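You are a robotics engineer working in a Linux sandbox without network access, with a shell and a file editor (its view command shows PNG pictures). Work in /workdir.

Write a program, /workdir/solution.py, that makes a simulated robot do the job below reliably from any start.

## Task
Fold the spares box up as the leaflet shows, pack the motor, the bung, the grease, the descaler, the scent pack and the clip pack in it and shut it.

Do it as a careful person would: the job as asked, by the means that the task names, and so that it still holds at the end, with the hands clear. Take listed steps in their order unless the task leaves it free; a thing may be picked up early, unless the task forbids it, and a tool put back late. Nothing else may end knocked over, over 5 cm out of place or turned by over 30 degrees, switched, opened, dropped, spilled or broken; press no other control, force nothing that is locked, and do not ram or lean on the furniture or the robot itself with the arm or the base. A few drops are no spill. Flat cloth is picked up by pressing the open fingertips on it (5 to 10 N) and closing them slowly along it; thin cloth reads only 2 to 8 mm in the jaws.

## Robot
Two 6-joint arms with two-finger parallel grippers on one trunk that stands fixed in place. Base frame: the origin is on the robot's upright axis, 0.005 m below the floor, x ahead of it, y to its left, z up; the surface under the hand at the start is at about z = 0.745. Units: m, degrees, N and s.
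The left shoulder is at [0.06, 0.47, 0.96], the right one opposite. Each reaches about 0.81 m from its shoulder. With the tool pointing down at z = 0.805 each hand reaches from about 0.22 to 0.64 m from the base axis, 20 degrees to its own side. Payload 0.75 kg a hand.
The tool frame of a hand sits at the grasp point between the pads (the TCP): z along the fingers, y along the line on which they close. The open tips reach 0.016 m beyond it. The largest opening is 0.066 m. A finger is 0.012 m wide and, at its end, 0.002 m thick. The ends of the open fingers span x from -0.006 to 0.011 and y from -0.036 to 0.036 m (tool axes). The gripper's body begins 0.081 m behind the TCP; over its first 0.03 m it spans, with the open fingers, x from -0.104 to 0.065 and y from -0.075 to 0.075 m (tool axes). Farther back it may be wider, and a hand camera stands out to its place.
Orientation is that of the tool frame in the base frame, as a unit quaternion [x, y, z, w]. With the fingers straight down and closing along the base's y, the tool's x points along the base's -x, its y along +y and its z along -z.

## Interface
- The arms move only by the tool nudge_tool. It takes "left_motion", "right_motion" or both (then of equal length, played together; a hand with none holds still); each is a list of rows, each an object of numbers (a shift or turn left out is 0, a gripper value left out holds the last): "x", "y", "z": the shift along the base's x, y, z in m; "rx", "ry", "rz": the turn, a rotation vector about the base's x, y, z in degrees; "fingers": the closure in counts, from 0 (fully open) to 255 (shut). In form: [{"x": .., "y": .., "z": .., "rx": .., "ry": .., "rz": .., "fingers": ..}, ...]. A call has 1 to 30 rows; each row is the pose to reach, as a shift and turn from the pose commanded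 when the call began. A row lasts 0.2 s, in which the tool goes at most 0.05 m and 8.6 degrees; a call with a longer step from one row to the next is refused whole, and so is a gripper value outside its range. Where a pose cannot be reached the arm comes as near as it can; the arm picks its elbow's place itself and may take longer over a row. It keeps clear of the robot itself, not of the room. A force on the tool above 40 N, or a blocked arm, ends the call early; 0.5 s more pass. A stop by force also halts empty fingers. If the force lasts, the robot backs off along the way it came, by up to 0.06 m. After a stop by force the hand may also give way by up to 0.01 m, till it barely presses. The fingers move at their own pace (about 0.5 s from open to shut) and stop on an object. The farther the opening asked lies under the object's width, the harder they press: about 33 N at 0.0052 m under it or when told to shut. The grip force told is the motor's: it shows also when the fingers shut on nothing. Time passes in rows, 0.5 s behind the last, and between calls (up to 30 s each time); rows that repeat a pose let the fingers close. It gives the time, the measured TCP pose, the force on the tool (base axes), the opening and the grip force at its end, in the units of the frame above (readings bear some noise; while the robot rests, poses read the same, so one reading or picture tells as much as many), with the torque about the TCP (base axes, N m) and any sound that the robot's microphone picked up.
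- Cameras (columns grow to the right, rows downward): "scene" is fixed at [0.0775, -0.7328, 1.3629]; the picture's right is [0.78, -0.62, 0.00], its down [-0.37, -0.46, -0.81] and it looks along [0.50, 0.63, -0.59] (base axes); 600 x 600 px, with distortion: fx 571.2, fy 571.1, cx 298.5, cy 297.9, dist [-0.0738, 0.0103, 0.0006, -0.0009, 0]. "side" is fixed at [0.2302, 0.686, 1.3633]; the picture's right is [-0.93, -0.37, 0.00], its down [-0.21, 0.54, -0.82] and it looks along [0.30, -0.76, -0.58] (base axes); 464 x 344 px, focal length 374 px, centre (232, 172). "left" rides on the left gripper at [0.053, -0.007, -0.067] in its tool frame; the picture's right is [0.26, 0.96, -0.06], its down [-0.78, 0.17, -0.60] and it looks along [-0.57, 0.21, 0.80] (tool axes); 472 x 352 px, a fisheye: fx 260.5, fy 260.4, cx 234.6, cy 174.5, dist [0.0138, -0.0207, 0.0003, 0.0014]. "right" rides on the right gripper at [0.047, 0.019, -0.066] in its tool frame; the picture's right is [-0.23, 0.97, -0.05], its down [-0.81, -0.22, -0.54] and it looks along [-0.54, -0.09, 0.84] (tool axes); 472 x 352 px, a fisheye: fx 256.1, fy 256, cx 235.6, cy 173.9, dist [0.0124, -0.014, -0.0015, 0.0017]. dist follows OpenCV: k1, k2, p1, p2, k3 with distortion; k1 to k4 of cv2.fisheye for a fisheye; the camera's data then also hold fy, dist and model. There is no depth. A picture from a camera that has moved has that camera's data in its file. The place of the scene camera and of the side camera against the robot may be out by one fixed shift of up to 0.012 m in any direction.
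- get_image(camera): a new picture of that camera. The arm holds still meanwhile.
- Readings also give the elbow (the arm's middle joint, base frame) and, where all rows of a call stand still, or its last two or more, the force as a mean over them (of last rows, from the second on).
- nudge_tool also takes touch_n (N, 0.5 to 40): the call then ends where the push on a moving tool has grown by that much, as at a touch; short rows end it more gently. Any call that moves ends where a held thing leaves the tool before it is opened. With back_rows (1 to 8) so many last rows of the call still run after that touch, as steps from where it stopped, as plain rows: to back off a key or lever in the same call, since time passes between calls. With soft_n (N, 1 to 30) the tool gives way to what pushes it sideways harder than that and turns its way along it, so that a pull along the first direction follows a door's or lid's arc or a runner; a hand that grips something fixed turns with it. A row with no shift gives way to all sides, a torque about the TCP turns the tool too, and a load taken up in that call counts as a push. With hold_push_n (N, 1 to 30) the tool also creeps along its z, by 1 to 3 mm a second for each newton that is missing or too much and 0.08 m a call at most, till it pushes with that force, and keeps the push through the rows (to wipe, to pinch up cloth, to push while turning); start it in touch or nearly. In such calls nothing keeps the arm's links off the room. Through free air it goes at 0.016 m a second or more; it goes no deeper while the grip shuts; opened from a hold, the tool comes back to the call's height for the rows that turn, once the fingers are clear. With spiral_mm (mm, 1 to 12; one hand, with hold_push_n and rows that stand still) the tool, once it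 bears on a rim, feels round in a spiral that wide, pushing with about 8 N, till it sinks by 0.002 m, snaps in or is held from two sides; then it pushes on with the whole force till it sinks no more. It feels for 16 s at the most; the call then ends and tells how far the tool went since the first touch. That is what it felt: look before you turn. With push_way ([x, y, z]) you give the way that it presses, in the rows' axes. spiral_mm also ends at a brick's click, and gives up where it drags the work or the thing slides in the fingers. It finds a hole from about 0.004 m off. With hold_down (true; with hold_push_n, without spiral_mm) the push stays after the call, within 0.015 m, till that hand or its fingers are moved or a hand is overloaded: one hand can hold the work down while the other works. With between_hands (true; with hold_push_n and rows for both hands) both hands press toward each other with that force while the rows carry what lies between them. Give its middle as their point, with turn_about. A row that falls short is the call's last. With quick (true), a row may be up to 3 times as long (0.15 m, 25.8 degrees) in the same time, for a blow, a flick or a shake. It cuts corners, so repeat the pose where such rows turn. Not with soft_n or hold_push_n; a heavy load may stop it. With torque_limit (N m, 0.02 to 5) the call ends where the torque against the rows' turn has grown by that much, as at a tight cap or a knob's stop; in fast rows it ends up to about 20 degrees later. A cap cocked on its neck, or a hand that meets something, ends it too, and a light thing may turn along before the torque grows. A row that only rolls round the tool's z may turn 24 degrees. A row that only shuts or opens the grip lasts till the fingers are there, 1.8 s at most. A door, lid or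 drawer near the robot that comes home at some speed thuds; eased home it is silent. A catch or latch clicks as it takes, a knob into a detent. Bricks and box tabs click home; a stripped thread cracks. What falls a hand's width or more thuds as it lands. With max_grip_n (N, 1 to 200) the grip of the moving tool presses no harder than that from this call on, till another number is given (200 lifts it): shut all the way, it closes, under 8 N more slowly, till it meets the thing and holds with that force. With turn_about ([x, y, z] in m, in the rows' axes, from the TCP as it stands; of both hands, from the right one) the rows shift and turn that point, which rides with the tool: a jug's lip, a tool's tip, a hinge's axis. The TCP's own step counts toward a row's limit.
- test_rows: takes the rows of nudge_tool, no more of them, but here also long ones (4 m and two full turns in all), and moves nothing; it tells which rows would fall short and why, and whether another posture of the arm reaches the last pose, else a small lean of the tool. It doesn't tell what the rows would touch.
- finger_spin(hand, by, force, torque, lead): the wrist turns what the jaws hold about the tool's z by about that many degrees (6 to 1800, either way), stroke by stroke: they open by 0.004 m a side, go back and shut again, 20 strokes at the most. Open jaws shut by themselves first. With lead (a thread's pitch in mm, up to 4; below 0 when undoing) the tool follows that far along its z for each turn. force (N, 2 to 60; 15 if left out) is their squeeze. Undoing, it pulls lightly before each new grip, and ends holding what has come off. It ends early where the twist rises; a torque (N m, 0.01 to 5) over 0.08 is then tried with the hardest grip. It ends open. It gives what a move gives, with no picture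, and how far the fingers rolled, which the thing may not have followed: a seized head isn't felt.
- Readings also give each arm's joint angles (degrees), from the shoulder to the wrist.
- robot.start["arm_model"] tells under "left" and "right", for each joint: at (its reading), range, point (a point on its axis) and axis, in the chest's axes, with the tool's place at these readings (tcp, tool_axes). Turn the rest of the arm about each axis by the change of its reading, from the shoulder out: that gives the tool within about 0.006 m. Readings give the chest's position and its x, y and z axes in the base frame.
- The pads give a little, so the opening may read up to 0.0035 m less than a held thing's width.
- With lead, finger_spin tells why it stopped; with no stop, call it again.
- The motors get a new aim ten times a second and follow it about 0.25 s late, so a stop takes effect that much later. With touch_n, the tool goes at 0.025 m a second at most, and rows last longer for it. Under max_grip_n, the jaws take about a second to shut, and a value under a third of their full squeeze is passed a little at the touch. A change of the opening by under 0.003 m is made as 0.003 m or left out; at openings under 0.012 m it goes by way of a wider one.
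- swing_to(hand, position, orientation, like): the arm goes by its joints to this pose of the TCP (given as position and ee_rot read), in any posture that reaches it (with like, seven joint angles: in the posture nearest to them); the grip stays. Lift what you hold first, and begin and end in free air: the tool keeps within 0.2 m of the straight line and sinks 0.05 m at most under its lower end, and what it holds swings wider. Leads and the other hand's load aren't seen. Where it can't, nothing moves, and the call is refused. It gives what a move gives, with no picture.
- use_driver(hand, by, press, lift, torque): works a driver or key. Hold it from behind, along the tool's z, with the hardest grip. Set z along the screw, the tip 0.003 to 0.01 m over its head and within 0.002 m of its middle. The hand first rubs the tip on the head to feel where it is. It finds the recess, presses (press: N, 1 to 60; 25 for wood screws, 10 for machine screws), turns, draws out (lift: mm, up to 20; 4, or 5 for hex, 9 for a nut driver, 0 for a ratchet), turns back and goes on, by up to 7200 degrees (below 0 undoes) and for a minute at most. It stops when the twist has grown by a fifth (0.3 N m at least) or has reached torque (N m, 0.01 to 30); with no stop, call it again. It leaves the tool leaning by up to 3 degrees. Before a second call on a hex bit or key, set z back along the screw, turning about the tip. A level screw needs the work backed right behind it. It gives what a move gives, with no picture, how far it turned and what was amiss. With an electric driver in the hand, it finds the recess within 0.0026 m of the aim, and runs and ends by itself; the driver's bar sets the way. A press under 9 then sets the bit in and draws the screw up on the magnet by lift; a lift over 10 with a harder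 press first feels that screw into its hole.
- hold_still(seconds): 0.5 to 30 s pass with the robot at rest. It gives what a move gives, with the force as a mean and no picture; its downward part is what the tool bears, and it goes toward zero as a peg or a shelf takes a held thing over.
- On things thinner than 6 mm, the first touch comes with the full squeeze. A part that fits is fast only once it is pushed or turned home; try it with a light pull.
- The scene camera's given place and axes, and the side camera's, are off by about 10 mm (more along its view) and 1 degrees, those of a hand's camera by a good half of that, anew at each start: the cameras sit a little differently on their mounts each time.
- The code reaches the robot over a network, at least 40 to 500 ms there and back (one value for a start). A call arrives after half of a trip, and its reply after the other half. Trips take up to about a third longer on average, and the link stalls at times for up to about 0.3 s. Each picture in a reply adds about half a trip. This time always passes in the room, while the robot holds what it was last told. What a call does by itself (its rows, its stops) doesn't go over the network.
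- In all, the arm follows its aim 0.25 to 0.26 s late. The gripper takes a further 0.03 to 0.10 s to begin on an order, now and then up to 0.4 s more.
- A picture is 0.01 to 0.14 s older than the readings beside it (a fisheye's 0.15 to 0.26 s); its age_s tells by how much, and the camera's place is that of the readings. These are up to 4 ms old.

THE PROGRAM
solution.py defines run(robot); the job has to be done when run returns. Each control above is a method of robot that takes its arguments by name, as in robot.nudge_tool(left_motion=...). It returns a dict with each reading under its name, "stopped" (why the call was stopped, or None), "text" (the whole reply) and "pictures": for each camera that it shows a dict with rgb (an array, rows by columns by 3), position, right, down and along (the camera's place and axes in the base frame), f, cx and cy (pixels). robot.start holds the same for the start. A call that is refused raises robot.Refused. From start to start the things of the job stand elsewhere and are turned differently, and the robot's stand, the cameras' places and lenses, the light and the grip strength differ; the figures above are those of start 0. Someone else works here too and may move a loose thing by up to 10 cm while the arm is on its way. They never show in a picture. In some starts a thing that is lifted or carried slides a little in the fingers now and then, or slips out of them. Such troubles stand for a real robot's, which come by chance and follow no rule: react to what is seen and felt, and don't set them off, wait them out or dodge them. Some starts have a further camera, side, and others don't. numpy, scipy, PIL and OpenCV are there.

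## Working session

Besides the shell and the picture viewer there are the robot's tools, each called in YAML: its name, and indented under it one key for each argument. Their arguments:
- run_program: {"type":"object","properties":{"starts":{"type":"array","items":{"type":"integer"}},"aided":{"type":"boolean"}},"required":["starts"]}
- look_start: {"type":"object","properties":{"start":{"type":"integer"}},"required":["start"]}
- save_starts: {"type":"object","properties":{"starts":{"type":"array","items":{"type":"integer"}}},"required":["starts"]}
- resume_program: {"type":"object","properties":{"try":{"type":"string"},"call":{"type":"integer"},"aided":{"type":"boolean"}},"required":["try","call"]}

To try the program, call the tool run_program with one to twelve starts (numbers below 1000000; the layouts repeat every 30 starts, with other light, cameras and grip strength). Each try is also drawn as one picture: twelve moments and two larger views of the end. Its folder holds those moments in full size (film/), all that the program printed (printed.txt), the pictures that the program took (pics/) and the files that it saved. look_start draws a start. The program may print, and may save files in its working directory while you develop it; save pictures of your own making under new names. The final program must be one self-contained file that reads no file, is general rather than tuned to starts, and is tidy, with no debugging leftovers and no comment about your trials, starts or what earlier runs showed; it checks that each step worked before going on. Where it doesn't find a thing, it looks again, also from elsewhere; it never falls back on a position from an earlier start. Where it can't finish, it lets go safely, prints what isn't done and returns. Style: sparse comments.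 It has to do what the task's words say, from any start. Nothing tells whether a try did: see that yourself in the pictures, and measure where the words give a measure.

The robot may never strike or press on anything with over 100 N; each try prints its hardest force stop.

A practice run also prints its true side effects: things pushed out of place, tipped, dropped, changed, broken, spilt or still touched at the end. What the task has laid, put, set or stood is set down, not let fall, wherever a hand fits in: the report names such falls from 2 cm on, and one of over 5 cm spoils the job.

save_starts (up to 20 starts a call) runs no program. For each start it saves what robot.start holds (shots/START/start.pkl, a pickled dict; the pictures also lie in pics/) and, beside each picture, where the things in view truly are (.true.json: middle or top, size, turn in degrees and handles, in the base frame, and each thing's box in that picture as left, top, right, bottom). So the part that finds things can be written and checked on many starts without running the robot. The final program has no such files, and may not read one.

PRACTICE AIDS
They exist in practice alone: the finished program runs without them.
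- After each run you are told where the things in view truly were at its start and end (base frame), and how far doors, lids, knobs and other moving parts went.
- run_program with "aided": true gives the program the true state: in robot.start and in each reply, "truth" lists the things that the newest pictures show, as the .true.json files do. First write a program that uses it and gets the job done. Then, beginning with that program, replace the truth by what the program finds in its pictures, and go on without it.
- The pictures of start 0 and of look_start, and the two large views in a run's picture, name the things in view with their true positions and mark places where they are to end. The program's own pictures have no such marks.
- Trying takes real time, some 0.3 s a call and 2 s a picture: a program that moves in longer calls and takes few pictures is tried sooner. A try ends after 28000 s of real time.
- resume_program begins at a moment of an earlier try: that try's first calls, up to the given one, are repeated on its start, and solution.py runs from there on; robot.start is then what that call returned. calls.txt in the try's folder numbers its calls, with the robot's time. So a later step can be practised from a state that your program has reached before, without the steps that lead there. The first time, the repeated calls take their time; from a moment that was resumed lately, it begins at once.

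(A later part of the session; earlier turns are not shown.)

```bash
cd /workdir && cat src/d_arms.py src/f_plan.py
```

```text
class Trouble(Exception):
    """A step did not work."""


class FellShort(Trouble):
    """An arm could not take a pose."""


MAX_OPENING = 0.066
TIP = np.array([3, 0, 15]) * MM
NO_LOAD = np.zeros((0, 4))
STIFFNESS = np.array([45, 265, 227, 78, 37, 10.4])
SAG = np.radians([0, 0.168, 0.158, 0.8, 0.7, 0])
FRICTION = np.radians([0.22, 0.1, 0.3, 0.12, 0.06, 0.3])
LOAD_FRICTION = np.radians([0, 0.09, 0.035, 0, 0, 0])


def gravity_torque(hand, q):
    tool, points, axes = chain(hand, q)
    masses = np.array([0, 0.79, 0.32, 0.41, 0.115, 0.6])
    forearm = points[3] - points[2]
    centres = np.array([points[0], points[1] + 0.7 * (points[2] - points[1]), points[2] + 0.35 * forearm,
                        points[2] + 0.84 * forearm, points[3] + 0.047 * axes[5], apply(tool, [-0.015, 0, -0.09])])
    carried = np.cumsum(masses[::-1])[::-1]
    lever = np.cumsum((masses[:, None] * centres)[::-1], 0)[::-1] - carried[:, None] * points
    return 9.81 * (axes[:, 1] * lever[:, 0] - axes[:, 0] * lever[:, 1])


def between(A, B, t):
    turn = cv2.Rodrigues(rotvec(B[:3, :3] @ A[:3, :3].T) * t)[0]
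    return frame(turn @ A[:3, :3], A[:3, 3] + t * (B[:3, 3] - A[:3, 3]))


def apart(A, B):
    """Distance in metres and angle in degrees between two poses."""
    cosine = ((A[..., :3, :3] * B[..., :3, :3]).sum((-1, -2)) - 1) / 2
    return np.linalg.norm(B[..., :3, 3] - A[..., :3, 3], axis=-1), np.degrees(np.arccos(np.clip(cosine, -1, 1)))


class Arm:
    """One arm: its readings, what it was told, and where it truly is."""

    def __init__(self, hand, start):
        self.hand = hand
        self.shoulder = SHOULDER * [1, SIDE[hand], 1]
        self.errors = np.zeros(17)
        self.read(start)
        self.mount = inv(chain(hand, self.q)[0]) @ Picture(start["pictures"][hand]).pose
        self.sag, self.drag = np.ones(6), np.ones(6)
        self.lags = []
        self.load, self.holds = NO_LOAD, None
        self.asked = self.opening
        self.guess_told()

    def guess_told(self):
        """Work out the joints' aims from the motors' torque."""
        self.way, self.push = np.zeros(6), np.zeros(3)
        _, points, axes = chain(self.hand, self.q)
        self.told = self.q - self.lag(self.q, self.way) - np.cross(axes, points[3] - points) @ self.force / STIFFNESS

    def read(self, reading):
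        q = joints_of(reading, self.hand)
        T = chain(self.hand, q)[0]
        T[:3, 3] = reading[self.hand + "_position"]
        self.q = np.r_[solve_arm(self.hand, T, q)[0][:3], q[3:]]
        self.opening = reading[self.hand + "_opening"]
        self.force = np.array(reading.get(self.hand + "_mean force", reading[self.hand + "_force"]))

    def base(self, errors):
        return frame(None, self.shoulder) @ twist(np.append(errors[:5], 0)) @ frame(None, -self.shoulder)

    def tool(self, q=None, errors=None):
        errors = self.errors if errors is None else errors
        return self.base(errors) @ chain(self.hand, (self.q if q is None else q) + errors[5:11])[0]

    def lens(self, errors=None):
        return self.mount @ twist((self.errors if errors is None else errors)[11:])

    def solve(self, T, near=None):
        offsets = self.errors[5:11]
        q, spare = solve_arm(self.hand, inv(self.base(self.errors)) @ T, None if near is None else near + offsets)
        return q - offsets, spare

    def lag(self, q, way):
        """How far the joints stay off their aim when they move that way."""
        load = gravity_torque(self.hand, q)
        return self.sag * SAG * load - way * self.drag * (FRICTION + LOAD_FRICTION * np.abs(load))

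    def learn_lag(self, moved):
        load = gravity_torque(self.hand, self.q)
        terms = [SAG * load, -self.way * (FRICTION + LOAD_FRICTION * np.abs(load)), self.q - self.told]
        self.lags = self.lags[-40:] + [np.array(terms) * moved]
        for j, data in enumerate(np.degrees(self.lags).transpose(2, 0, 1)):
            data = np.vstack([data, [[0.4, 0, 0.4], [0, 0.2, 0.2]]])
            self.sag[j], self.drag[j] = np.clip(np.linalg.lstsq(data[:, :2], data[:, 2], rcond=None)[0], 0, 2.5)

    def route(self, poses, forces, openings, step, turn):
        """Joint angles, pushes and openings along straight lines through the poses."""
        route, loads, A = [self.q], [np.append(self.push, self.asked)], self.tool()
        for B, load in zip(poses, np.column_stack([forces, openings])):
            distance, angle = apart(A, B)
            count = max(1, int(np.ceil(max(distance / step, angle / turn, np.linalg.norm(load - loads[-1]) / 4))))
            loads += list(np.linspace(loads[-1], load, count + 1)[1:])
            for i in range(count):
                route.append(self.solve(between(A, B, (i + 1) / count), route[-1])[0])
            A = B
        return route[1:], np.array(loads)[1:, :3], np.array(loads)[1:, 3]

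    def give(self, q, force):
        """How far the aims have to lead the joints for the fingertips to push with that force."""
        tool, points, axes = chain(self.hand, q)
        return np.cross(axes, apply(tool, TIP) - points) @ force / STIFFNESS

    def bridged(self, aims, openings):
        """(aim, opening) rows, with further ones wherever a step is too long for a row."""
        rows = [(self.told, None)]
        for q, opening in zip(aims, np.broadcast_to(openings, len(aims))):
            distance, angle = apart(chain(self.hand, rows[-1][0])[0], chain(self.hand, q)[0])
            rows += [(a, opening) for a in np.linspace(rows[-1][0], q, int(max(distance / 0.04, angle / 7.5)) + 2)[1:]]
        return rows[1:]

    def rows(self, plan):
        origin, rows = chain(self.hand, self.told)[0], []
        for self.told, opening in plan:
            T = chain(self.hand, self.told)[0]
            values = np.r_[T[:3, 3] - origin[:3, 3], np.degrees(rotvec(T[:3, :3] @ origin[:3, :3].T))]
            rows.append(dict(zip(("x", "y", "z", "rx", "ry", "rz"), values.tolist())))
            if opening is not None:
                self.asked, rows[-1]["fingers"] = float(opening), closure(opening)
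        return rows

    def aims(self, route):
        """What the joints have to be told in order to follow the route."""
        aims, at = [], self.q.copy()
        for q in route:
            moving = np.abs(q - at) > np.radians(0.03)
            self.way = np.where(moving, np.sign(q - at), self.way)
            at = np.where(moving, q, at)
            aims.append(q - self.lag(q, self.way))
        return aims


def closure(opening):
    return float(np.clip(255 * (1 - opening / MAX_OPENING), 0, 255))


class Rig:
    """Both arms and the cameras."""

    def __init__(self, robot):
        self.robot = robot
        self.arms = {hand: Arm(hand, robot.start) for hand in SIDE}
        self.reply = robot.start
        self.clicks = 0

    def other(self, arm):
        return self.arms["left" if arm.hand == "right" else "right"]

    def _note(self, reply):
        self.reply = reply
        self.clicks += str(reply.get("heard")).count("click")
        for arm in self.arms.values():
            arm.read(reply)

    def send(self, aims, openings=None, **options):
        """Play joint aims, {arm: [q, ...]}, and openings, {arm: m or [m, ...]}, as rows."""
        plans = {arm: arm.bridged(qs, (openings or {}).get(arm)) for arm, qs in aims.items()}
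        stops = 0
        while plans:
            count = min(30, max(map(len, plans.values())))
            motions = {arm.hand + "_motion": arm.rows((plan + plan[-1:] * count)[:count]) for arm, plan in plans.items()}
            self._note(self.robot.nudge_tool(**motions, **options))
            why = self.reply["stopped"]
            if not why and "short" in self.reply["text"]:
                for arm in plans:
                    arm.guess_told()
                raise FellShort("a move fell short")
            if not why:
                plans = {arm: plan[count:] for arm, plan in plans.items() if plan[count:]}
                continue
            row, stops = re.search(r"row (\d+)", why), stops + 1
            done = int(row[1]) - 1 if row else count
            pending = [(arm, arm.push, plans.get(arm, [])[done:] or [(arm.told, None)]) for arm in self.arms.values()]
            for arm in self.arms.values():
                arm.guess_told()
            if stops > 5 or "left the tool" not in why or any(len(arm.load) for arm in plans):
                raise Trouble(why)
            for arm, push, plan in pending:
                arm.push, plans[arm] = push, arm.bridged(*zip(*plan))

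    def follow(self, arm, poses, forces=np.zeros(3), step=0.01, turn=6, opening=None, rest=1):
        """Go through the poses in straight lines while the fingertips push with the forces."""
        openings = np.broadcast_to(arm.asked if opening is None else opening, len(poses))
        route, pushes, openings = arm.route(poses, np.broadcast_to(forces, (len(poses), 3)), openings, step, turn)
        aims = [a + arm.give(q, push) for a, q, push in zip(arm.aims(route), route, pushes)]
        self.send({arm: aims + aims[-1:] * rest}, opening is not None and {arm: np.pad(openings, (0, rest), "edge")})
        arm.push = pushes[-1]

    def together(self, moves, count):
        """Move both hands at once: {arm: (poses, force)}, with count rows from each pose to the next."""
        aims = {}
        for arm, (poses, force) in moves.items():
            route = [arm.solve(between(A, B, (i + 1) / count), arm.q)[0] for A, B in zip(poses, poses[1:]) for i in range(count)]
            aims[arm] = [a + arm.give(q, force) for a, q in zip(arm.aims(route), route)]
            arm.push = force
        self.send(aims)

    def reach(self, arm, T, way, most, within=1.2 * MM, tip=TIP, tries=4):
        """Adjust the push along a way until the fingertips are at their place; gives what they stay short by."""
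        for _ in range(tries + 1):
            short = (apply(T, tip) - apply(arm.tool(), tip)) @ way
            softness = (apply(arm.tool(arm.q + arm.give(arm.q, way)), TIP) - apply(arm.tool(), TIP)) @ way
            more = np.clip(np.clip(short / softness, -4, 4), -2 - arm.push @ way, most - arm.push @ way)
            if abs(short) < within or abs(more) < 0.1 or _ == tries:
                return short
            goal = arm.told + arm.give(arm.q, more * way)
            self.send({arm: [(arm.told + goal) / 2, goal, goal]})
            arm.push = arm.push + more * way

    def lean(self, arm, force, firm=1.0):
        """Push on what the fingertips rest against; firm is the share of the joints' friction that is added."""
        lead = arm.give(arm.q, force)
        arm.way = firm * np.clip(lead / np.radians(0.2), -1, 1)
        goal = arm.q - arm.lag(arm.q, arm.way) + lead
        self.send({arm: arm.told + np.outer([0.35, 0.7, 1, 1], goal - arm.told)})
        arm.push = force

    def wait(self, seconds):
        self._note(self.robot.hold_still(seconds=seconds))

    def settle(self, arm, T, within=0.7 * MM, tries=3):
        """Correct a pose in free air."""
        goal = arm.solve(T, arm.q)[0]
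        for _ in range(tries):
            if apart(arm.tool(), T)[0] < within:
                break
            miss = goal - arm.q
            way = np.where(np.abs(miss) > np.radians(0.05), np.sign(miss), arm.way)
            told = np.where(way == arm.way, arm.told + miss, goal - arm.lag(goal, 0.9 * way))
            arm.way = way
            self.send({arm: [told] * 2})

    def fingers(self, arm, opening, **options):
        self.send({arm: [arm.told] * 2}, {arm: [opening]}, **options)

    def look(self, arm):
        picture = Picture(self.robot.get_image(camera=arm.hand)["pictures"][arm.hand])
        picture.q = solve_arm(arm.hand, picture.pose @ inv(arm.mount), arm.q)[0]
        picture.arm, picture.other = arm, (self.other(arm).q, self.other(arm).opening)
        picture.pose = arm.tool(picture.q) @ arm.lens()
        return picture
FINGER_BALLS = np.array([
    (0, 1, 14, 1), (6, 1, 14, 1), (-1, 3, 7, 2.5), (7, 3, 7, 2.5), (-3, 4, -1, 3.5), (8, 4, -1, 3.5),
    (-6, 6, -10, 5), (9, 6, -10, 5), (-10, 9, -21, 6.5), (12, 9, -21, 6.5), (-14, 11, -33, 8), (15, 11, -33, 8),
    (-20, 14, -47, 9), (21, 14, -47, 9), (-10, 16, -63, 13), (10, 16, -63, 13)]) * MM
BODY_BALLS = np.array(
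    [(x, y, -85, 16) for x in (-9, 9) for y in (-62, -37, -12, 12, 37, 62)]
    + [(52, -12, -78, 13), (52, 12, -78, 13), (32, 0, -82, 14), (-92, -10, -112, 20), (-92, 10, -112, 20),
       (-60, 0, -121, 18), (-15, 0, -115, 30), (0, 0, -155, 32), (0, 0, -200, 42)]) * MM
FOREARM_BALLS = np.linspace(0, 0.85, 6)
COMFORT = np.r_[np.tile(5 * MM - 0.08 * FINGER_BALLS[:, 2], 2), [12 * MM] * (len(BODY_BALLS) + len(FOREARM_BALLS))]
STAND_FRONT, STAND_TOP = 0.183, 0.86


def hand_balls(opening):
    finger = FINGER_BALLS + [0, opening / 2, 0, 0]
    return np.vstack([finger, finger * [1, -1, 1, 1], BODY_BALLS])


def finger_edges(finger, opening):
    """Tip corners and edge directions of the finger on the +y or -y side, or of both as one (0)."""
    flanks = [(finger, 0, 0.087), (finger, 2 * MM, 0.4)] if finger else [(-1, 2 * MM, 0.4), (1, 2 * MM, 0.4)]
    corners = [(TIP[0] + x * 5 * MM, s * (opening / 2 + y), 16 * MM) for x in (-1, 1) for s, y, _ in flanks]
    return np.array(corners), np.array([(0.35 * x, s * slope, -1) for x in (-1, 1) for s, _, slope in flanks])


def arm_balls(arm, route, opening):
    """Centres (..., balls, 3) and radii of spheres that cover the hand and the forearm."""
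    balls = hand_balls(opening)
    tool, points, _ = chain(arm.hand, np.asarray(route) + arm.errors[5:11])
    forearm = points[..., 2:3, :] + FOREARM_BALLS[:, None] * (points[..., 3:4, :] - points[..., 2:3, :])
    centres = np.concatenate([apply(tool, balls[:, :3]), forearm, apply(tool, arm.load[:, :3])], -2)
    return apply(arm.base(arm.errors), centres), np.r_[balls[:, 3], [0.04] * len(FOREARM_BALLS), arm.load[:, 3]]


def block_distance(points, low, high, rounded=False):
    d = np.maximum(low - points, points - high)
    if rounded:
        d[..., 0], d[..., 1] = np.hypot(points[..., 0], points[..., 1]) - high[0], -1
    outside = np.maximum(d, 0)
    return (np.sqrt(np.einsum("...i,...i", outside, outside))
            + np.minimum(np.maximum(np.maximum(d[..., 0], d[..., 1]), d[..., 2]), 0))


class Thing:
    """A block or a disc that stands on the origin of its pose."""

    def __init__(self, name, pose, size, rounded):
        self.name, self.pose, self.size, self.rounded = name, pose, np.array(size), rounded
        self.cell, self.staged = None, False

    def block(self):
        return self.pose, self.size * [-0.5, -0.5, 0], self.size * [0.5, 0.5, 1], self.rounded

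    def balls(self):
        radius = self.size.min() / 2
        return np.array([(*(self.size / 2 - radius) * [x, y, 0] + EZ * radius, radius)
                         for x in (-1, 0, 1) for y in (-1, 1)])


class Scene:
    """What is known of the table and the things on it."""

    def __init__(self):
        self.box = None
        self.angles = dict.fromkeys(PANELS, 0.0)
        self.table = NOMINAL_TABLE
        self.blocks = {"leaflet": (frame(rot(EY, 15), [0.58, 0, NOMINAL_TABLE]), [0, -0.5, 0], [0.3, 0.5, 0.32])}
        self.things = []
        self.inland = None

    def crease(self, name, angles=None):
        """Frame of a panel's crease: x out along the unfolded panel, y its inner normal, z the axis."""
        parent = panel_frames({**self.angles, **(angles or {})})[PANELS[name][0]]
        return self.box @ parent @ CREASES[name]

    def gaps(self, centres, radii, angles=None, touched=(), finger=0, ignored=(), only=None):
        """Distance of each sphere from the nearest obstacle; the finger may meet what is touched."""
        blocks = {"table": (np.eye(4), [-9, -9, 0], [9, 9, self.table]),
                  "stand": (np.eye(4), [-1, -1, 0], [STAND_FRONT, 1, STAND_TOP]), **self.blocks}
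        if self.box is not None:
            frames = panel_frames({**self.angles, **(angles or {})})
            blocks.update({name: (self.box @ frames[name], *SLABS[name]) for name in PANELS})
        exempt = np.zeros(len(radii))
        exempt[len(FINGER_BALLS) * (finger < 0):len(FINGER_BALLS) * (2 - (finger > 0))] = 1
        nearest = np.ones(centres.shape[:-1])
        blocks.update({thing: thing.block() for thing in self.things})
        for name in set(blocks if only is None else only) - set(ignored):
            pose, *shape = blocks[name]
            distance = block_distance(apply(inv(pose), centres.reshape(-1, 3)), *shape).reshape(nearest.shape)
            nearest = np.minimum(nearest, distance + exempt * (name in touched))
        return nearest - radii


def ball_gaps(centres, radii, others, other_radii):
    other_radii = np.broadcast_to(other_radii, others.shape[:-1]).ravel()
    others = others.reshape(-1, 3)
    squares = (centres ** 2).sum(-1)[..., None] + (others ** 2).sum(-1) - 2 * centres @ others.T
    return (np.sqrt(np.maximum(squares, 0)) - other_radii).min(-1) - radii


def joint_line(arm, a, b, step=0.02, turn=5.5):
    if a[4] * b[4] < 0:
        # The wrist goes through its straight posture with the other joints at rest.
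        across = np.tile(a + (b - a) * a[4] / (a[4] - b[4]), (4, 1))
        across[:, 4] = np.radians(np.linspace(-10, 10, 4)) * np.sign(b[4])
        return [*joint_line(arm, a, across[0]), *across[1:], *joint_line(arm, across[-1], b)]
    move = np.abs(b - a)
    count = int(np.ceil(max(np.degrees(move).max() / turn, apart(arm.tool(a), arm.tool(b))[0] / step, 1)))
    while True:
        line = np.linspace(a, b, count + 1)
        poses = chain(arm.hand, line)[0]
        excess = (np.transpose(apart(poses[:-1], poses[1:])) / [1.4 * step, 1.15 * turn]).max()
        if excess <= 1:
            return line[1:]
        count = int(np.ceil(count * excess))


class Mover(Rig):
    """Moves through free air that keep clear of the scene and of the other arm."""

    def __init__(self, robot):
        super().__init__(robot)
        self.scene = Scene()
        self.random = np.random.default_rng(0)

    def clearance(self, arm, route, opening):
        balls, other = arm_balls(arm, route, opening), self.other(arm)
        return np.minimum(self.scene.gaps(*balls),
                          ball_gaps(*balls, *arm_balls(other, other.q, other.opening)) - 8 * MM).min(-1)

    def reachable(self, arm, point):
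        """The orientations with which the fingertips can be brought to a point."""
        return ORIENTATIONS[posture_margin(*arm.solve(frame(ORIENTATIONS, point - ORIENTATIONS @ TIP))) > -0.4]

    def choose(self, arm, paths, merit, opening, states=None, touched=(), finger=0, avoid=None, floor=-np.inf):
        """Index and score of the best of many paths (paths, steps, 4, 4); states are the folds at each step."""
        def bonus(margin):
            return np.where(margin > 0, -2 * (1 - np.minimum(margin, 1)) ** 2, -np.inf)

        q, spare = arm.solve(paths, arm.solve(paths[:, paths.shape[1] // 2])[0][:, None])
        scores = merit + bonus(posture_margin(q, spare).min(1)) - 0.1 * (q[..., 3] ** 2).max(1)
        order = np.argsort(-scores)
        best = None, floor
        for first in range(0, min(len(order), 4000), 100):
            batch = order[first:first + 100]
            batch = batch[scores[batch] > best[1]]
            room = np.ones(len(batch))
            for k in range(paths.shape[1]):
                if len(batch):
                    balls = arm_balls(arm, q[batch, k], np.broadcast_to(opening, paths.shape[1])[k])
                    gaps = self.scene.gaps(*balls, states and states[k], touched, finger)
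                    if avoid:
                        gaps = np.minimum(gaps, (ball_gaps(*balls, *avoid) - 12 * MM) * COMFORT / (25 * MM))
                    room = np.minimum(room, (gaps / COMFORT).min(1))
                    batch, room = (v[scores[batch] + bonus(room) > best[1]] for v in (batch, room))
            if len(batch):
                rated = scores[batch] + bonus(room)
                best = batch[rated.argmax()], rated.max()
        return best

    def _detours(self, arm, goal):
        def moved(q, up, back):
            T = arm.tool(q)
            wrist = T[:3, 3] - T[:3, 2] * WRIST - arm.shoulder
            shifted = wrist + EZ * up - unit(wrist * [1, 1, 0]) * back
            shifted *= min(1, 0.595 / np.linalg.norm(shifted))
            raised = arm.solve(frame(T[:3, :3], T[:3, 3] + shifted - wrist), q)[0]
            return raised if posture_margin(raised, 1) > 0 else np.r_[raised[:3], q[3:]]

        yield []
        for up, back in ((0.03, 0), (0.07, 0), (0.07, 0.06), (0.12, 0.03), (0.12, 0.12), (0.2, 0.06), (0.2, 0.18)):
            yield [moved(goal, up, back)]
            yield [moved(arm.q, up, back)]
            yield [moved(arm.q, up, back), moved(goal, up, back)]
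        for _ in range(150):
            ends = [moved(q, *self.random.uniform(0, [0.2, 0.15])) for q in (arm.q, goal)]
            for q in ends:
                q[0] += self.random.normal(0, 0.12)
            middle = moved(sum(ends) / 2, *self.random.uniform(0, [0.1, 0.15]))
            yield [ends[0], middle, ends[1]]

    def plan(self, arm, goal, opening, margin):
        ends = self.clearance(arm, [arm.q, goal], opening)
        places = [arm.tool(q)[:3, 3] for q in (arm.q, goal)]
        best = (-1, None)
        for vias in self._detours(arm, goal):
            if any(posture_margin(q, 1) < -0.3 for q in vias):
                continue
            stops = [arm.q] + vias + [goal]
            route = [q for a, b in zip(stops, stops[1:]) for q in joint_line(arm, a, b)]
            path = arm.tool(np.array(route))[:, :3, 3]
            needed = np.min([np.full(len(route), margin)] + [gap - 3 * MM + 0.2 * np.linalg.norm(path - p, axis=1)
                                                             for gap, p in zip(ends, places)], 0)
            slack = (self.clearance(arm, route, opening) - needed).min()
            if slack > best[0]:
                best = slack, route
            if slack >= 0:
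                break
        if best[0] < -0.01:
            raise Trouble("no clear way for the %s arm" % arm.hand)
        return best[1]

    def travel(self, arm, T, opening=None, exact=False, near=None):
        goal, spare = arm.solve(T, near)
        if posture_margin(goal, spare) < -0.3:
            raise Trouble("a place is out of the %s arm's reach" % arm.hand)
        opening = arm.asked if opening is None else opening
        for margin in (0.018, 0.04, 0.03):
            route = [arm.q] + self.plan(arm, goal, max(opening, arm.opening), margin)
            try:
                self.send({arm: arm.aims(route[1:] + route[-1:] * 2)}, None if opening == arm.asked else {arm: [opening]})
            except FellShort:
                continue
            if apart(arm.tool(), T)[0] < (0.01 if len(arm.lags) > 4 else 0.03):
                break
            arm.guess_told()
        else:
            raise Trouble("the %s arm did not get to its place" % arm.hand)
        if not len(arm.load):
            arm.learn_lag((route[-1] - route[max(0, len(route) - 4)]) * arm.way > np.radians(0.7))
        if exact:
            self.settle(arm, T)

    def park(self, arm):
        """Out of the other hand's way, with the camera toward the middle."""
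        T = frame(aim(-EZ, rot(EZ, -70 * SIDE[arm.hand]) @ -EX), [0.34, SIDE[arm.hand] * 0.38, 0.97])
        if apart(arm.tool(), T)[0] > 0.02 or arm.asked < MAX_OPENING - MM:
            self.travel(arm, T, MAX_OPENING)
```

```bash
cd /workdir && cat src/i_track.py src/j_strokes.py src/z_job.py
```

```text
class Tracker(Finder):
    """Follows the box's place and folds in the hand cameras."""

    def track(self, pictures, names):
        pass

    def inspect(self, arm, *names):
        frames = panel_frames(self.scene.angles)
        frames = np.array([self.scene.box @ frames[name] @ shift(np.mean(SLABS[name], 0)) for name in names or ["bottom"]])
        target = 0.7 * frames[:, :3, 3].mean(0) + 0.3 * self.scene.box[:3, 3]

        def merit(sights):
            return -5 * sights[:, 2] - 4 * bool(names) * ((sights @ frames[:, :3, 2].T) ** 2).mean(1)

        self.track([self.view(arm, target, 0.24, merit)], names)

    def confirm(self, arm):
        self.look(arm)
CREASE_MOMENT = 0.75


def lowest(R, corners):
    """For each orientation, the corner that lies lowest."""
    heights = R[..., 2, :] @ corners.T
    weights = np.exp((heights.min(-1, keepdims=True) - heights) / (0.5 * MM))
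    return weights @ corners / weights.sum(-1, keepdims=True)


def placed(R, tool_points, places):
    return frame(R, places - (R @ tool_points[..., None])[..., 0])


def pairs(R, options):
    """Every orientation with every option."""
    options = np.asarray(options, float)
    return np.repeat(R, len(options), 0), np.tile(options, (len(R),) + (1,) * (options.ndim - 1))


def extent(crease, names):
    """Low and high corner of flat panels in the frame of a crease."""
    points = np.vstack([np.insert(PANELS[name][3], 2, 0, 1) for name in names])
    points = apply(inv(CREASES[crease]), points)
    return points.min(0), points.max(0)


def moment(name):
    low, high = extent(name, [name])
    return CREASE_MOMENT * (high[2] - low[2])


def sprung_back(angle):
    return float(np.clip(0.7 * (angle - 15), 0, 0.55 * angle))


def leaning(most):
    """Tool orientations in a panel's frame with the jaws on its faces, leaning along its crease."""
    return np.array([aim([-np.cos(a), 0, np.sin(a)], [s * np.sin(a), 0, s * np.cos(a)])
                     for a in np.radians(range(-most, most + 1, 5)) for s in (-1, 1)])


def needed(*strokes):
    """The best of the strokes that could be planned."""
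    if not any(strokes):
        raise Trouble("there is no room for the hand")
    return max(filter(None, strokes), key=lambda stroke: stroke.score)


class Stroke:
    """A planned path of one hand."""

    def __init__(self, arm, poses, opening, score, **more):
        self.arm, self.poses, self.opening, self.score = arm, poses, opening, score
        self.route = arm.solve(poses, arm.solve(poses[len(poses) // 2])[0])[0]
        self.balls = arm_balls(arm, self.route, opening)
        self.__dict__.update(more)


class Folder(Tracker):
    """Holding the card down, prying panels off the table and bending them."""

    def beside(self, arm):
        """The room that the other arm takes."""
        other = self.other(arm)
        return arm_balls(other, other.q, other.opening)

    def begin(self, stroke, exact=False):
        self.travel(stroke.arm, stroke.poses[0], stroke.opening, exact, stroke.route[0])

    def approach(self, stroke, exact=False):
        """Begin a stroke on the loose box, and make sure with the other hand's camera that it is still there."""
        self.begin(stroke, exact)
        self.confirm(self.other(stroke.arm))

    def plan_hold(self, arm, spots, strokes=()):
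        """Fingertips on one of the spots of the bottom, clear of the other hand's strokes."""
        spots = np.insert(np.array(spots, float), 2, HALF_CARD, 1) * MM
        R = self.reachable(arm, apply(self.scene.box, spots.mean(0)))
        R, spots = pairs(R[R[:, 2, 2] < -0.6], spots)
        down = placed(R, lowest(R, finger_edges(0, 0)[0]), apply(self.scene.box, spots))
        merit = R[:, 2, 2] - 8 * np.linalg.norm(spots - spots[0], axis=1)
        states = [{}] + [state for stroke in strokes for state in stroke.states[::-2]]
        avoid = (np.vstack([s.balls[0] for s in strokes]), strokes[0].balls[1]) if strokes else None
        i, score = self.choose(arm, np.stack([shift(EZ * 0.015) @ down] + [down] * len(states), 1), merit, 0,
                               [{}] + states, ("table", "bottom"), 0, avoid)
        return i is not None and Stroke(arm, np.array([shift(EZ * 0.015) @ down[i], down[i]]), 0, score)

    def hold(self, stroke, force):
        self.approach(stroke)
        stroke.arm.holds = "bottom"
        self.follow(stroke.arm, stroke.poses[1:], step=0.006, rest=0)
        self.lean(stroke.arm, -EZ * force, 0.3)

    def plan_pinch(self, arm, name, panels, spots, opening, avoid=None, motion=np.eye(4)):
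        """The jaws take a wall by its faces at a spot (radius, depth, place along the crease) and set it upright."""
        grips, at = pairs(leaning(75), np.array(spots) * MM)
        rest = self.scene.angles[name]
        paths = self.scene.crease(name) @ frame(turned(2, np.radians([rest, rest, 90]))) @ frame(grips, at)[:, None]
        paths[:, 0] = shift(0.045 * EZ) @ paths[:, 0]
        merit = (np.minimum(0, 10 * posture_margin(*arm.solve(motion @ paths[:, 1])) - 5)
                 - 0.5 * grips[:, 2, 2] ** 2 - 10 * np.linalg.norm(at - at[0], axis=1))
        i, score = self.choose(arm, paths, merit, [opening, opening, 3 * MM], [{}, {}, {name: 90}], panels, 0, avoid)
        return i is not None and Stroke(arm, paths[i], opening, score, name=name)

    def pinch(self, stroke, thinnest=1 * MM, thickest=5 * MM):
        arm = stroke.arm
        self.follow(arm, stroke.poses[1:2])
        arm.holds = stroke.name
        self.fingers(arm, 0, max_grip_n=200)
        if not thinnest < arm.opening < thickest:
            raise Trouble("the jaws missed the card")

    def let_go(self, arm):
        held, arm.holds = arm.holds, None
        if held:
            self.follow(arm, [arm.tool()], rest=0)
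            if held != "bottom":
                self.fingers(arm, arm.opening + 0.02)
            self.follow(arm, [shift(EZ * (0.015 if held == "bottom" else 0.045)) @ arm.tool()], rest=0)

    def withdraw(self, arm):
        self.let_go(arm)
        self.park(arm)

    def braced(self, arm, planner, spots, force):
        """The arm's stroke, with the other hand holding the bottom down at one of the spots."""
        other, free = self.other(arm), needed(planner(None))
        if other.holds == "bottom":
            stroke = planner(self.beside(arm))
            if stroke and stroke.score > free.score - 0.7:
                return stroke
        self.withdraw(arm)
        self.let_go(other)
        self.hold(needed(self.plan_hold(other, spots, [free])), force)
        self.inspect(arm, free.name)
        return needed(planner(self.beside(arm)))

    def plan_pry(self, arm, name, spots, angle, avoid):
        """One finger presses on the cut edge of a flat panel and carries it round the crease."""
        H, length = self.scene.crease(name), extent(name, [name])[1][0]
        angles = np.linspace(0, angle, 4)
        ring = turned(2, np.radians(angles)) @ [length, -MM, 0]
        steps = np.vstack([[length + 7 * MM, 12 * MM, 0], [length + 7 * MM, -HALF_CARD * MM, 0], ring])
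        states = [{name: a} for a in [0, 0, *angles]]
        options = self.reachable(arm, apply(H, [length, 0, np.mean(spots) * MM]))
        best = None
        for finger in (-1, 1):
            corners, _ = finger_edges(finger, MAX_OPENING)
            face = options @ unit([0, -finger, -0.087]) @ H[:3, :3]
            R, along = pairs(options[(face[:, 0] < -0.7) & (face[:, 1] > 0.1) & (face[:, 1] < 0.55)], spots)
            face = R @ unit([0, -finger, -0.087]) @ H[:3, :3]
            tips = lowest(R, corners[::2])
            places = apply(H, steps + along[:, None, None] * EZ * MM)
            paths = placed(R[:, None], tips[:, None], places)
            edges = (R @ finger_edges(finger, 0)[1][::2].T).transpose(0, 2, 1) @ H[:3, :3]
            ahead = -((R @ (corners[::2].sum(0) - 2 * tips)[..., None])[..., 0] @ H[:3, 0])
            merit = (-6 * (face[:, 1] - 0.27) ** 2 - 3 * face[:, 2] ** 2 - 0.005 * abs(along - spots[0])
                     - 8 * np.maximum(0, 0.1 - edges[..., 0].min(1)) - np.maximum(0, ahead / MM))
            i, score = self.choose(arm, paths, merit, MAX_OPENING, states, ("table", *PANELS), finger, avoid,
                                   best.score if best else -np.inf)
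            if i is not None:
                best = Stroke(arm, paths[i], MAX_OPENING, score, name=name, states=states, tip=tips[i], angle=angle,
                              length=length)
        return best

    def pry(self, stroke, thrust):
        arm, H = stroke.arm, self.scene.crease(stroke.name)
        out = H[:3, 0]
        self.begin(stroke, exact=True)
        self.follow(arm, [shift(-EZ * MM) @ stroke.poses[1]], step=0.005, rest=0)
        self.lean(arm, -3 * EZ)
        level = shift(EZ * (apply(arm.tool(), stroke.tip) - apply(stroke.poses[2], stroke.tip)))
        self.follow(arm, [level @ stroke.poses[2]] * 2, [-3 * EZ - 1.5 * out, -3 * EZ - 0.7 * thrust * out], step=0.003, rest=0)
        self.lean(arm, -2 * EZ - thrust * out)
        start = apply(arm.tool(), stroke.tip)
        if (start - apply(stroke.poses[2], stroke.tip)) @ out < -0.02:
            raise Trouble("the finger slid over the card")
        turns = H[:3, :3] @ turned(2, np.radians(np.r_[1, 2, 4, 7, np.linspace(10, stroke.angle, 6)]))
        places = start + stroke.length * (turns[:, :, 0] - out)
        forces = turns[:, :, 1] * moment(stroke.name) / stroke.length
        forces[:4] -= np.outer([3, 2, 1, 0.5], EZ)
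        forces -= turns[:, :, 0] * thrust * (1 + 0.7 * turns[:, 2:, 0])
        poses = placed(stroke.poses[2, :3, :3], stroke.tip, places)
        self.follow(arm, poses, forces, step=stroke.length / 14)
        self.follow(arm, [poses[-2], poses[-3], shift(turns[-3, :, 0] * 0.012) @ poses[-3]],
                    [forces[-2] / 2, 0 * EZ, 0 * EZ])
        self.scene.angles[stroke.name] = sprung_back(stroke.angle)

    def plan_wedge(self, arm, ear, angle, avoid=None):
        """One finger slides in under a raised ear as far as the side wall, and lifts that."""
        name = PANELS[ear][0]
        H = self.scene.crease(name)
        end = extent(name, [ear])
        end = np.sign(end[0][2]) * np.sort(np.abs([end[0][2], end[1][2]]))
        inward, floor = -np.sign(end[0]) * EZ, 0.5 * MM
        angles = np.linspace(0, angle, 4)
        under = np.array([40 * MM, floor, end[0]]) + inward * 4 * MM
        before = np.array([30 * MM, floor, end[1]]) - inward * 10 * MM
        steps = np.vstack([before + EY * 0.012, before, turned(2, np.radians(angles)) @ under])
        states = [{name: a} for a in [0, 0, *angles]]
        options = self.reachable(arm, apply(H, under))
        best = None
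        for finger in (-1, 1):
            face = options @ unit([0, -finger, -0.087]) @ H[:3, :3]
            way = options[:, :, 2] @ H[:3, :3]
            usable = (face[:, 1] > 0.7) & (way @ inward > 0.55)
            R, face, way = options[usable], face[usable], way[usable]
            corners = finger_edges(finger, MAX_OPENING)[0]
            tips = corners.mean(0) + R[:, 2] * (R[:, 2] @ (corners - corners.mean(0)).T).min(1)[:, None]
            paths = placed(R[:, None], tips[:, None], apply(H, steps))
            merit = 4 * (face[:, 1] - 1) - 3 * way[:, 0] ** 2
            i, score = self.choose(arm, paths, merit, MAX_OPENING, states, ("table", *PANELS), finger, avoid,
                                   best.score if best else -np.inf)
            if i is not None:
                best = Stroke(arm, paths[i], MAX_OPENING, score, name=name, states=states, tip=tips[i], angle=angle,
                              normals=(H[:3, :3] @ turned(2, np.radians(angles)))[:, :, 1])
        return best

    def wedge(self, stroke):
        arm = stroke.arm
        self.begin(stroke, exact=True)
        self.follow(arm, stroke.poses[1:3], step=0.005, rest=0)
        self.follow(arm, stroke.poses[3:], stroke.normals[1:] * moment(stroke.name) / 0.036, step=0.004)
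        out = shift((stroke.poses[1] - stroke.poses[2])[:3, 3])
        self.follow(arm, [stroke.poses[-2], stroke.poses[-3], out @ stroke.poses[-3]])
        self.scene.angles[stroke.name] = sprung_back(stroke.angle)

    def plan_sweep(self, arm, name, panels, spots, angle, avoid=None, lead=12 * MM, fingers=(0, -1, 1)):
        """A finger pushes on the outer face of panels, at a spot (radius, place along the crease)."""
        H, (low, high) = self.scene.crease(name), extent(name, panels)
        spots = np.array(spots, float) * MM
        start = self.scene.angles[name]
        angles = np.r_[start, start, np.linspace(start, angle, max(3, int((angle - start) / 22) + 2))]
        frames = H @ frame(turned(2, np.radians(angles)))
        states = [{name: a} for a in angles]
        options = self.reachable(arm, apply(frames[len(angles) // 2 + 1], np.insert(spots.mean(0), 1, 0)))
        if abs(H[2, 2]) > 0.7:
            options = options[abs(options[:, :, 2] @ H[:3, 2]) > 0.8]
        best = None
        for finger in fingers:
            opening = MAX_OPENING * abs(finger)
            corners, edges = finger_edges(finger, opening)
            R, at = pairs(options, spots)
            local = frames[:, :3, :3].transpose(0, 2, 1) @ R[:, None]
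            ends = (corners - corners.mean(0)) @ local.transpose(0, 1, 3, 2) + np.insert(at, 1, 0, 1)[:, None, None]
            ways = edges @ local.transpose(0, 1, 3, 2)
            runs = ((np.where(ways > 0, high, low) - ends) / (ways + 1e-9))[..., ::2].min(-1).clip(0, 0.07)
            back = (ends[..., 1] + np.maximum(ways[..., 1], 0) * runs).max(-1)
            slant = (back - ends[..., 1].max(-1)) / np.minimum(high[::2] - at, at - low[::2] + [1, 0]).min(1)[:, None]
            places = np.stack(np.broadcast_arrays(at[:, :1], -back - HALF_CARD * MM, at[:, 1:]), -1)
            places[:, :2, 1] -= lead
            places = np.einsum("kij,nkj->nki", frames[:, :3, :3], places) + H[:3, 3]
            floor = self.scene.table + 2 * MM - (R[:, 2] @ (corners - corners.mean(0)).T).min(1)
            cramped = np.maximum(0, floor - places[:, 1, 2]) / lead
            places[:, :2, 2] += cramped[:, None] * lead
            places[:, 0] += unit(frames[0, :3, 0] * [1, 1, 0]) * 0.018 if frames[0, 2, 1] > 0.6 else -R[:, :, 2] * 0.02
            paths = placed(R[:, None], corners.mean(0), places)
            merit = np.where(cramped < 0.9, -0.6 * slant[:, 2] ** 2 - 0.6 * slant[:, -1] ** 2 - 3 * abs(H[2, 2]) * (slant[:, 2:5] ** 2).mean(1) - cramped ** 2, -np.inf)
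            i, score = self.choose(arm, paths, merit - 0.1 * abs(finger), opening, states, ("table", *panels), finger,
                                   avoid, best.score if best else -np.inf)
            if i is not None:
                best = Stroke(arm, paths[i], opening, score, name=name, states=states, tip=corners.mean(0),
                              angles=angles, radius=at[i, 0], normals=frames[:, :3, 1], finger=finger, slant=slant[i])
        return best

    def sweep(self, stroke, first=1):
        """Bend the crease, from that pose of the stroke on, and ease off."""
        arm, angles = stroke.arm, stroke.angles
        forces = stroke.normals * moment(stroke.name) / stroke.radius * np.clip((angles - angles[0]) / 25, 0, 1)[:, None]
        self.follow(arm, stroke.poses[first:], forces[first:], step=max(0.007, stroke.radius / 15))
        self.reach(arm, stroke.poses[-1], stroke.normals[-1], np.linalg.norm(forces[-1]) + 3, stroke.radius / 20, stroke.tip, 2)
        rest = self.scene.angles[stroke.name] = sprung_back(angles[-1])
        last = max(2, int(np.searchsorted(angles, rest)) - 1)
        away = shift(-stroke.normals[last] * 0.004 - stroke.poses[last, :3, 2] * 0.02) @ stroke.poses[last]
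        self.follow(arm, [*stroke.poses[-2:last - 1:-1], away], step=max(0.01, stroke.radius / 12))

    def plan_jaws(self, arm, frames, spots, openings, states, touched, avoid, **more):
        """Fingertips either side of each frame's origin, the hand out along its x, at one of the spots along its z."""
        grips, along = pairs(leaning(50), spots)
        tips = lowest(grips[:, [1, 2, 0]], finger_edges(0, 0)[0])
        paths = frames @ placed(grips, tips, along[:, None] * EZ * MM)[:, None]
        merit = -grips[:, 2, 2] ** 2 - 0.005 * abs(along - spots[0])
        i, score = self.choose(arm, paths, merit, openings, states, touched, 0, avoid)
        return i is not None and Stroke(arm, paths[i], openings[0], score, states=states, openings=np.array(openings),
                                        tip=tips[i], **more)
class Job(Closer):
    """Takes, again and again, the first step that the cameras show to be undone."""

    def __init__(self, robot):
        super().__init__(robot)
        self.place = self.carried = None
        self.bends = {}

    def overbend(self, name, first, wanted):
        """How far to bend a crease: further each time that it has sprung back short of the wanted angle."""
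        more = np.clip((wanted - self.scene.angles[name]) / 0.55, 3, 10)
        return min(self.bends[name] + more, 172) if name in self.bends else first

    def wall_steps(self):
        angles, sides = self.scene.angles, (-self.near, self.near)
        if max(angles["side", s] for s in sides) < 12:
            for thing in self.scene.things:
                if self.off_work(thing.pose[:3, 3]) < WORK_ROOM:
                    yield "making room", self.set_aside, thing
            if misplacement(self.scene.box, self.first_place) > (2 if self.aft.holds else 1):
                yield "placing the blank", self.push_blank
        for s in sides:
            if angles["side", s] < 14:
                yield "lifting the sides", self.lift_side, s
        for s in sides[::-1]:
            if angles["side", s] < (81 if angles["front ear", s] < 40 else 72):
                yield "folding the sides up", self.fold_side, ("side", s), self.overbend(("side", s), 155, 87)
        for ear in [(end, s) for end in ("front ear", "back ear") for s in sides]:
            if angles[ear] < 68:
                yield "folding the ears in", self.fold_ear, ear, self.overbend(ear, 145 if ear in FRONT_EARS else 162, 88)
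        if angles["front"] < 30:
            yield "raising the front wall", self.raise_front
        elif angles["front"] < 80 or angles["rim"] + angles["inner"] < 165:
            yield "rolling the front wall over", self.roll_front
        yield "locking the front wall", self.lock_front, 26

    def steps(self):
        scene, angles = self.scene, self.scene.angles
        if self.place is None:
            yield "finding the box", self.start
        if angles["side", self.near] > 70 and angles["lid"] < 20 and misplacement(scene.box, self.place) > 1.6:
            yield "drawing the box into place", self.drag_box
        if self.clicks < 2:
            yield from self.wall_steps()
        if angles["lid"] < 20:
            for ear in ("back ear", -self.near), ("back ear", self.near):
                if angles[ear] < 83 and self.bends.get(ear, 0) < 172:
                    yield "folding the ears in", self.fold_ear, ear, self.overbend(ear, 162, 88)
        if angles["back"] < 20 and min(angles[wing] for wing in WINGS) < 42:
            yield "raising the back wall", self.raise_back
        for thing in sorted(scene.things, key=lambda t: t.size[2]):
            if not thing.cell:
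                yield "packing the " + thing.name, self.pack, thing
        if len(scene.things) < len(KINDS):
            yield "finding the things", self.search
        for wing in WINGS[::-self.near]:
            if angles[wing] < 42:
                yield "turning the wings up", self.turn_panel, wing, 125
        if angles["flap"] < 55:
            yield "turning the flap up", self.turn_panel, "flap", 135
        for wing in WINGS[::-self.near]:
            if angles[wing] < 88 and angles["lid"] < 20:
                yield "creasing the wings", self.crease_wing, wing, self.overbend(wing, 165, 93)
        if angles["back"] + 0.75 * angles["lid"] < 4:
            yield "lifting the lid", self.lift_lid
        if angles["back"] + angles["lid"] < 172:
            yield "shutting the lid", self.shut_lid

    def start(self):
        self.survey([Picture(data) for data in self.robot.start["pictures"].values()])
        self.choose_place()

    def recover(self):
        for arm in self.arms.values():
            self.let_go(arm)

    def work(self):
        tries = Counter()
        while step := next(self.steps(), None):
            self.doing, action, *arguments = step
            tries[self.doing] += 1
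            if tries[self.doing] > 8:
                raise Trouble("it did not work after several tries")
            if action in (self.fold_side, self.crease_wing, self.fold_ear):
                self.bends[arguments[0]] = arguments[1]
            try:
                self.act(action, arguments)
            except Trouble as trouble:
                print("%s: %s" % (self.doing, trouble))
                self.recover()

    def act(self, action, arguments):
        action(*arguments)
```

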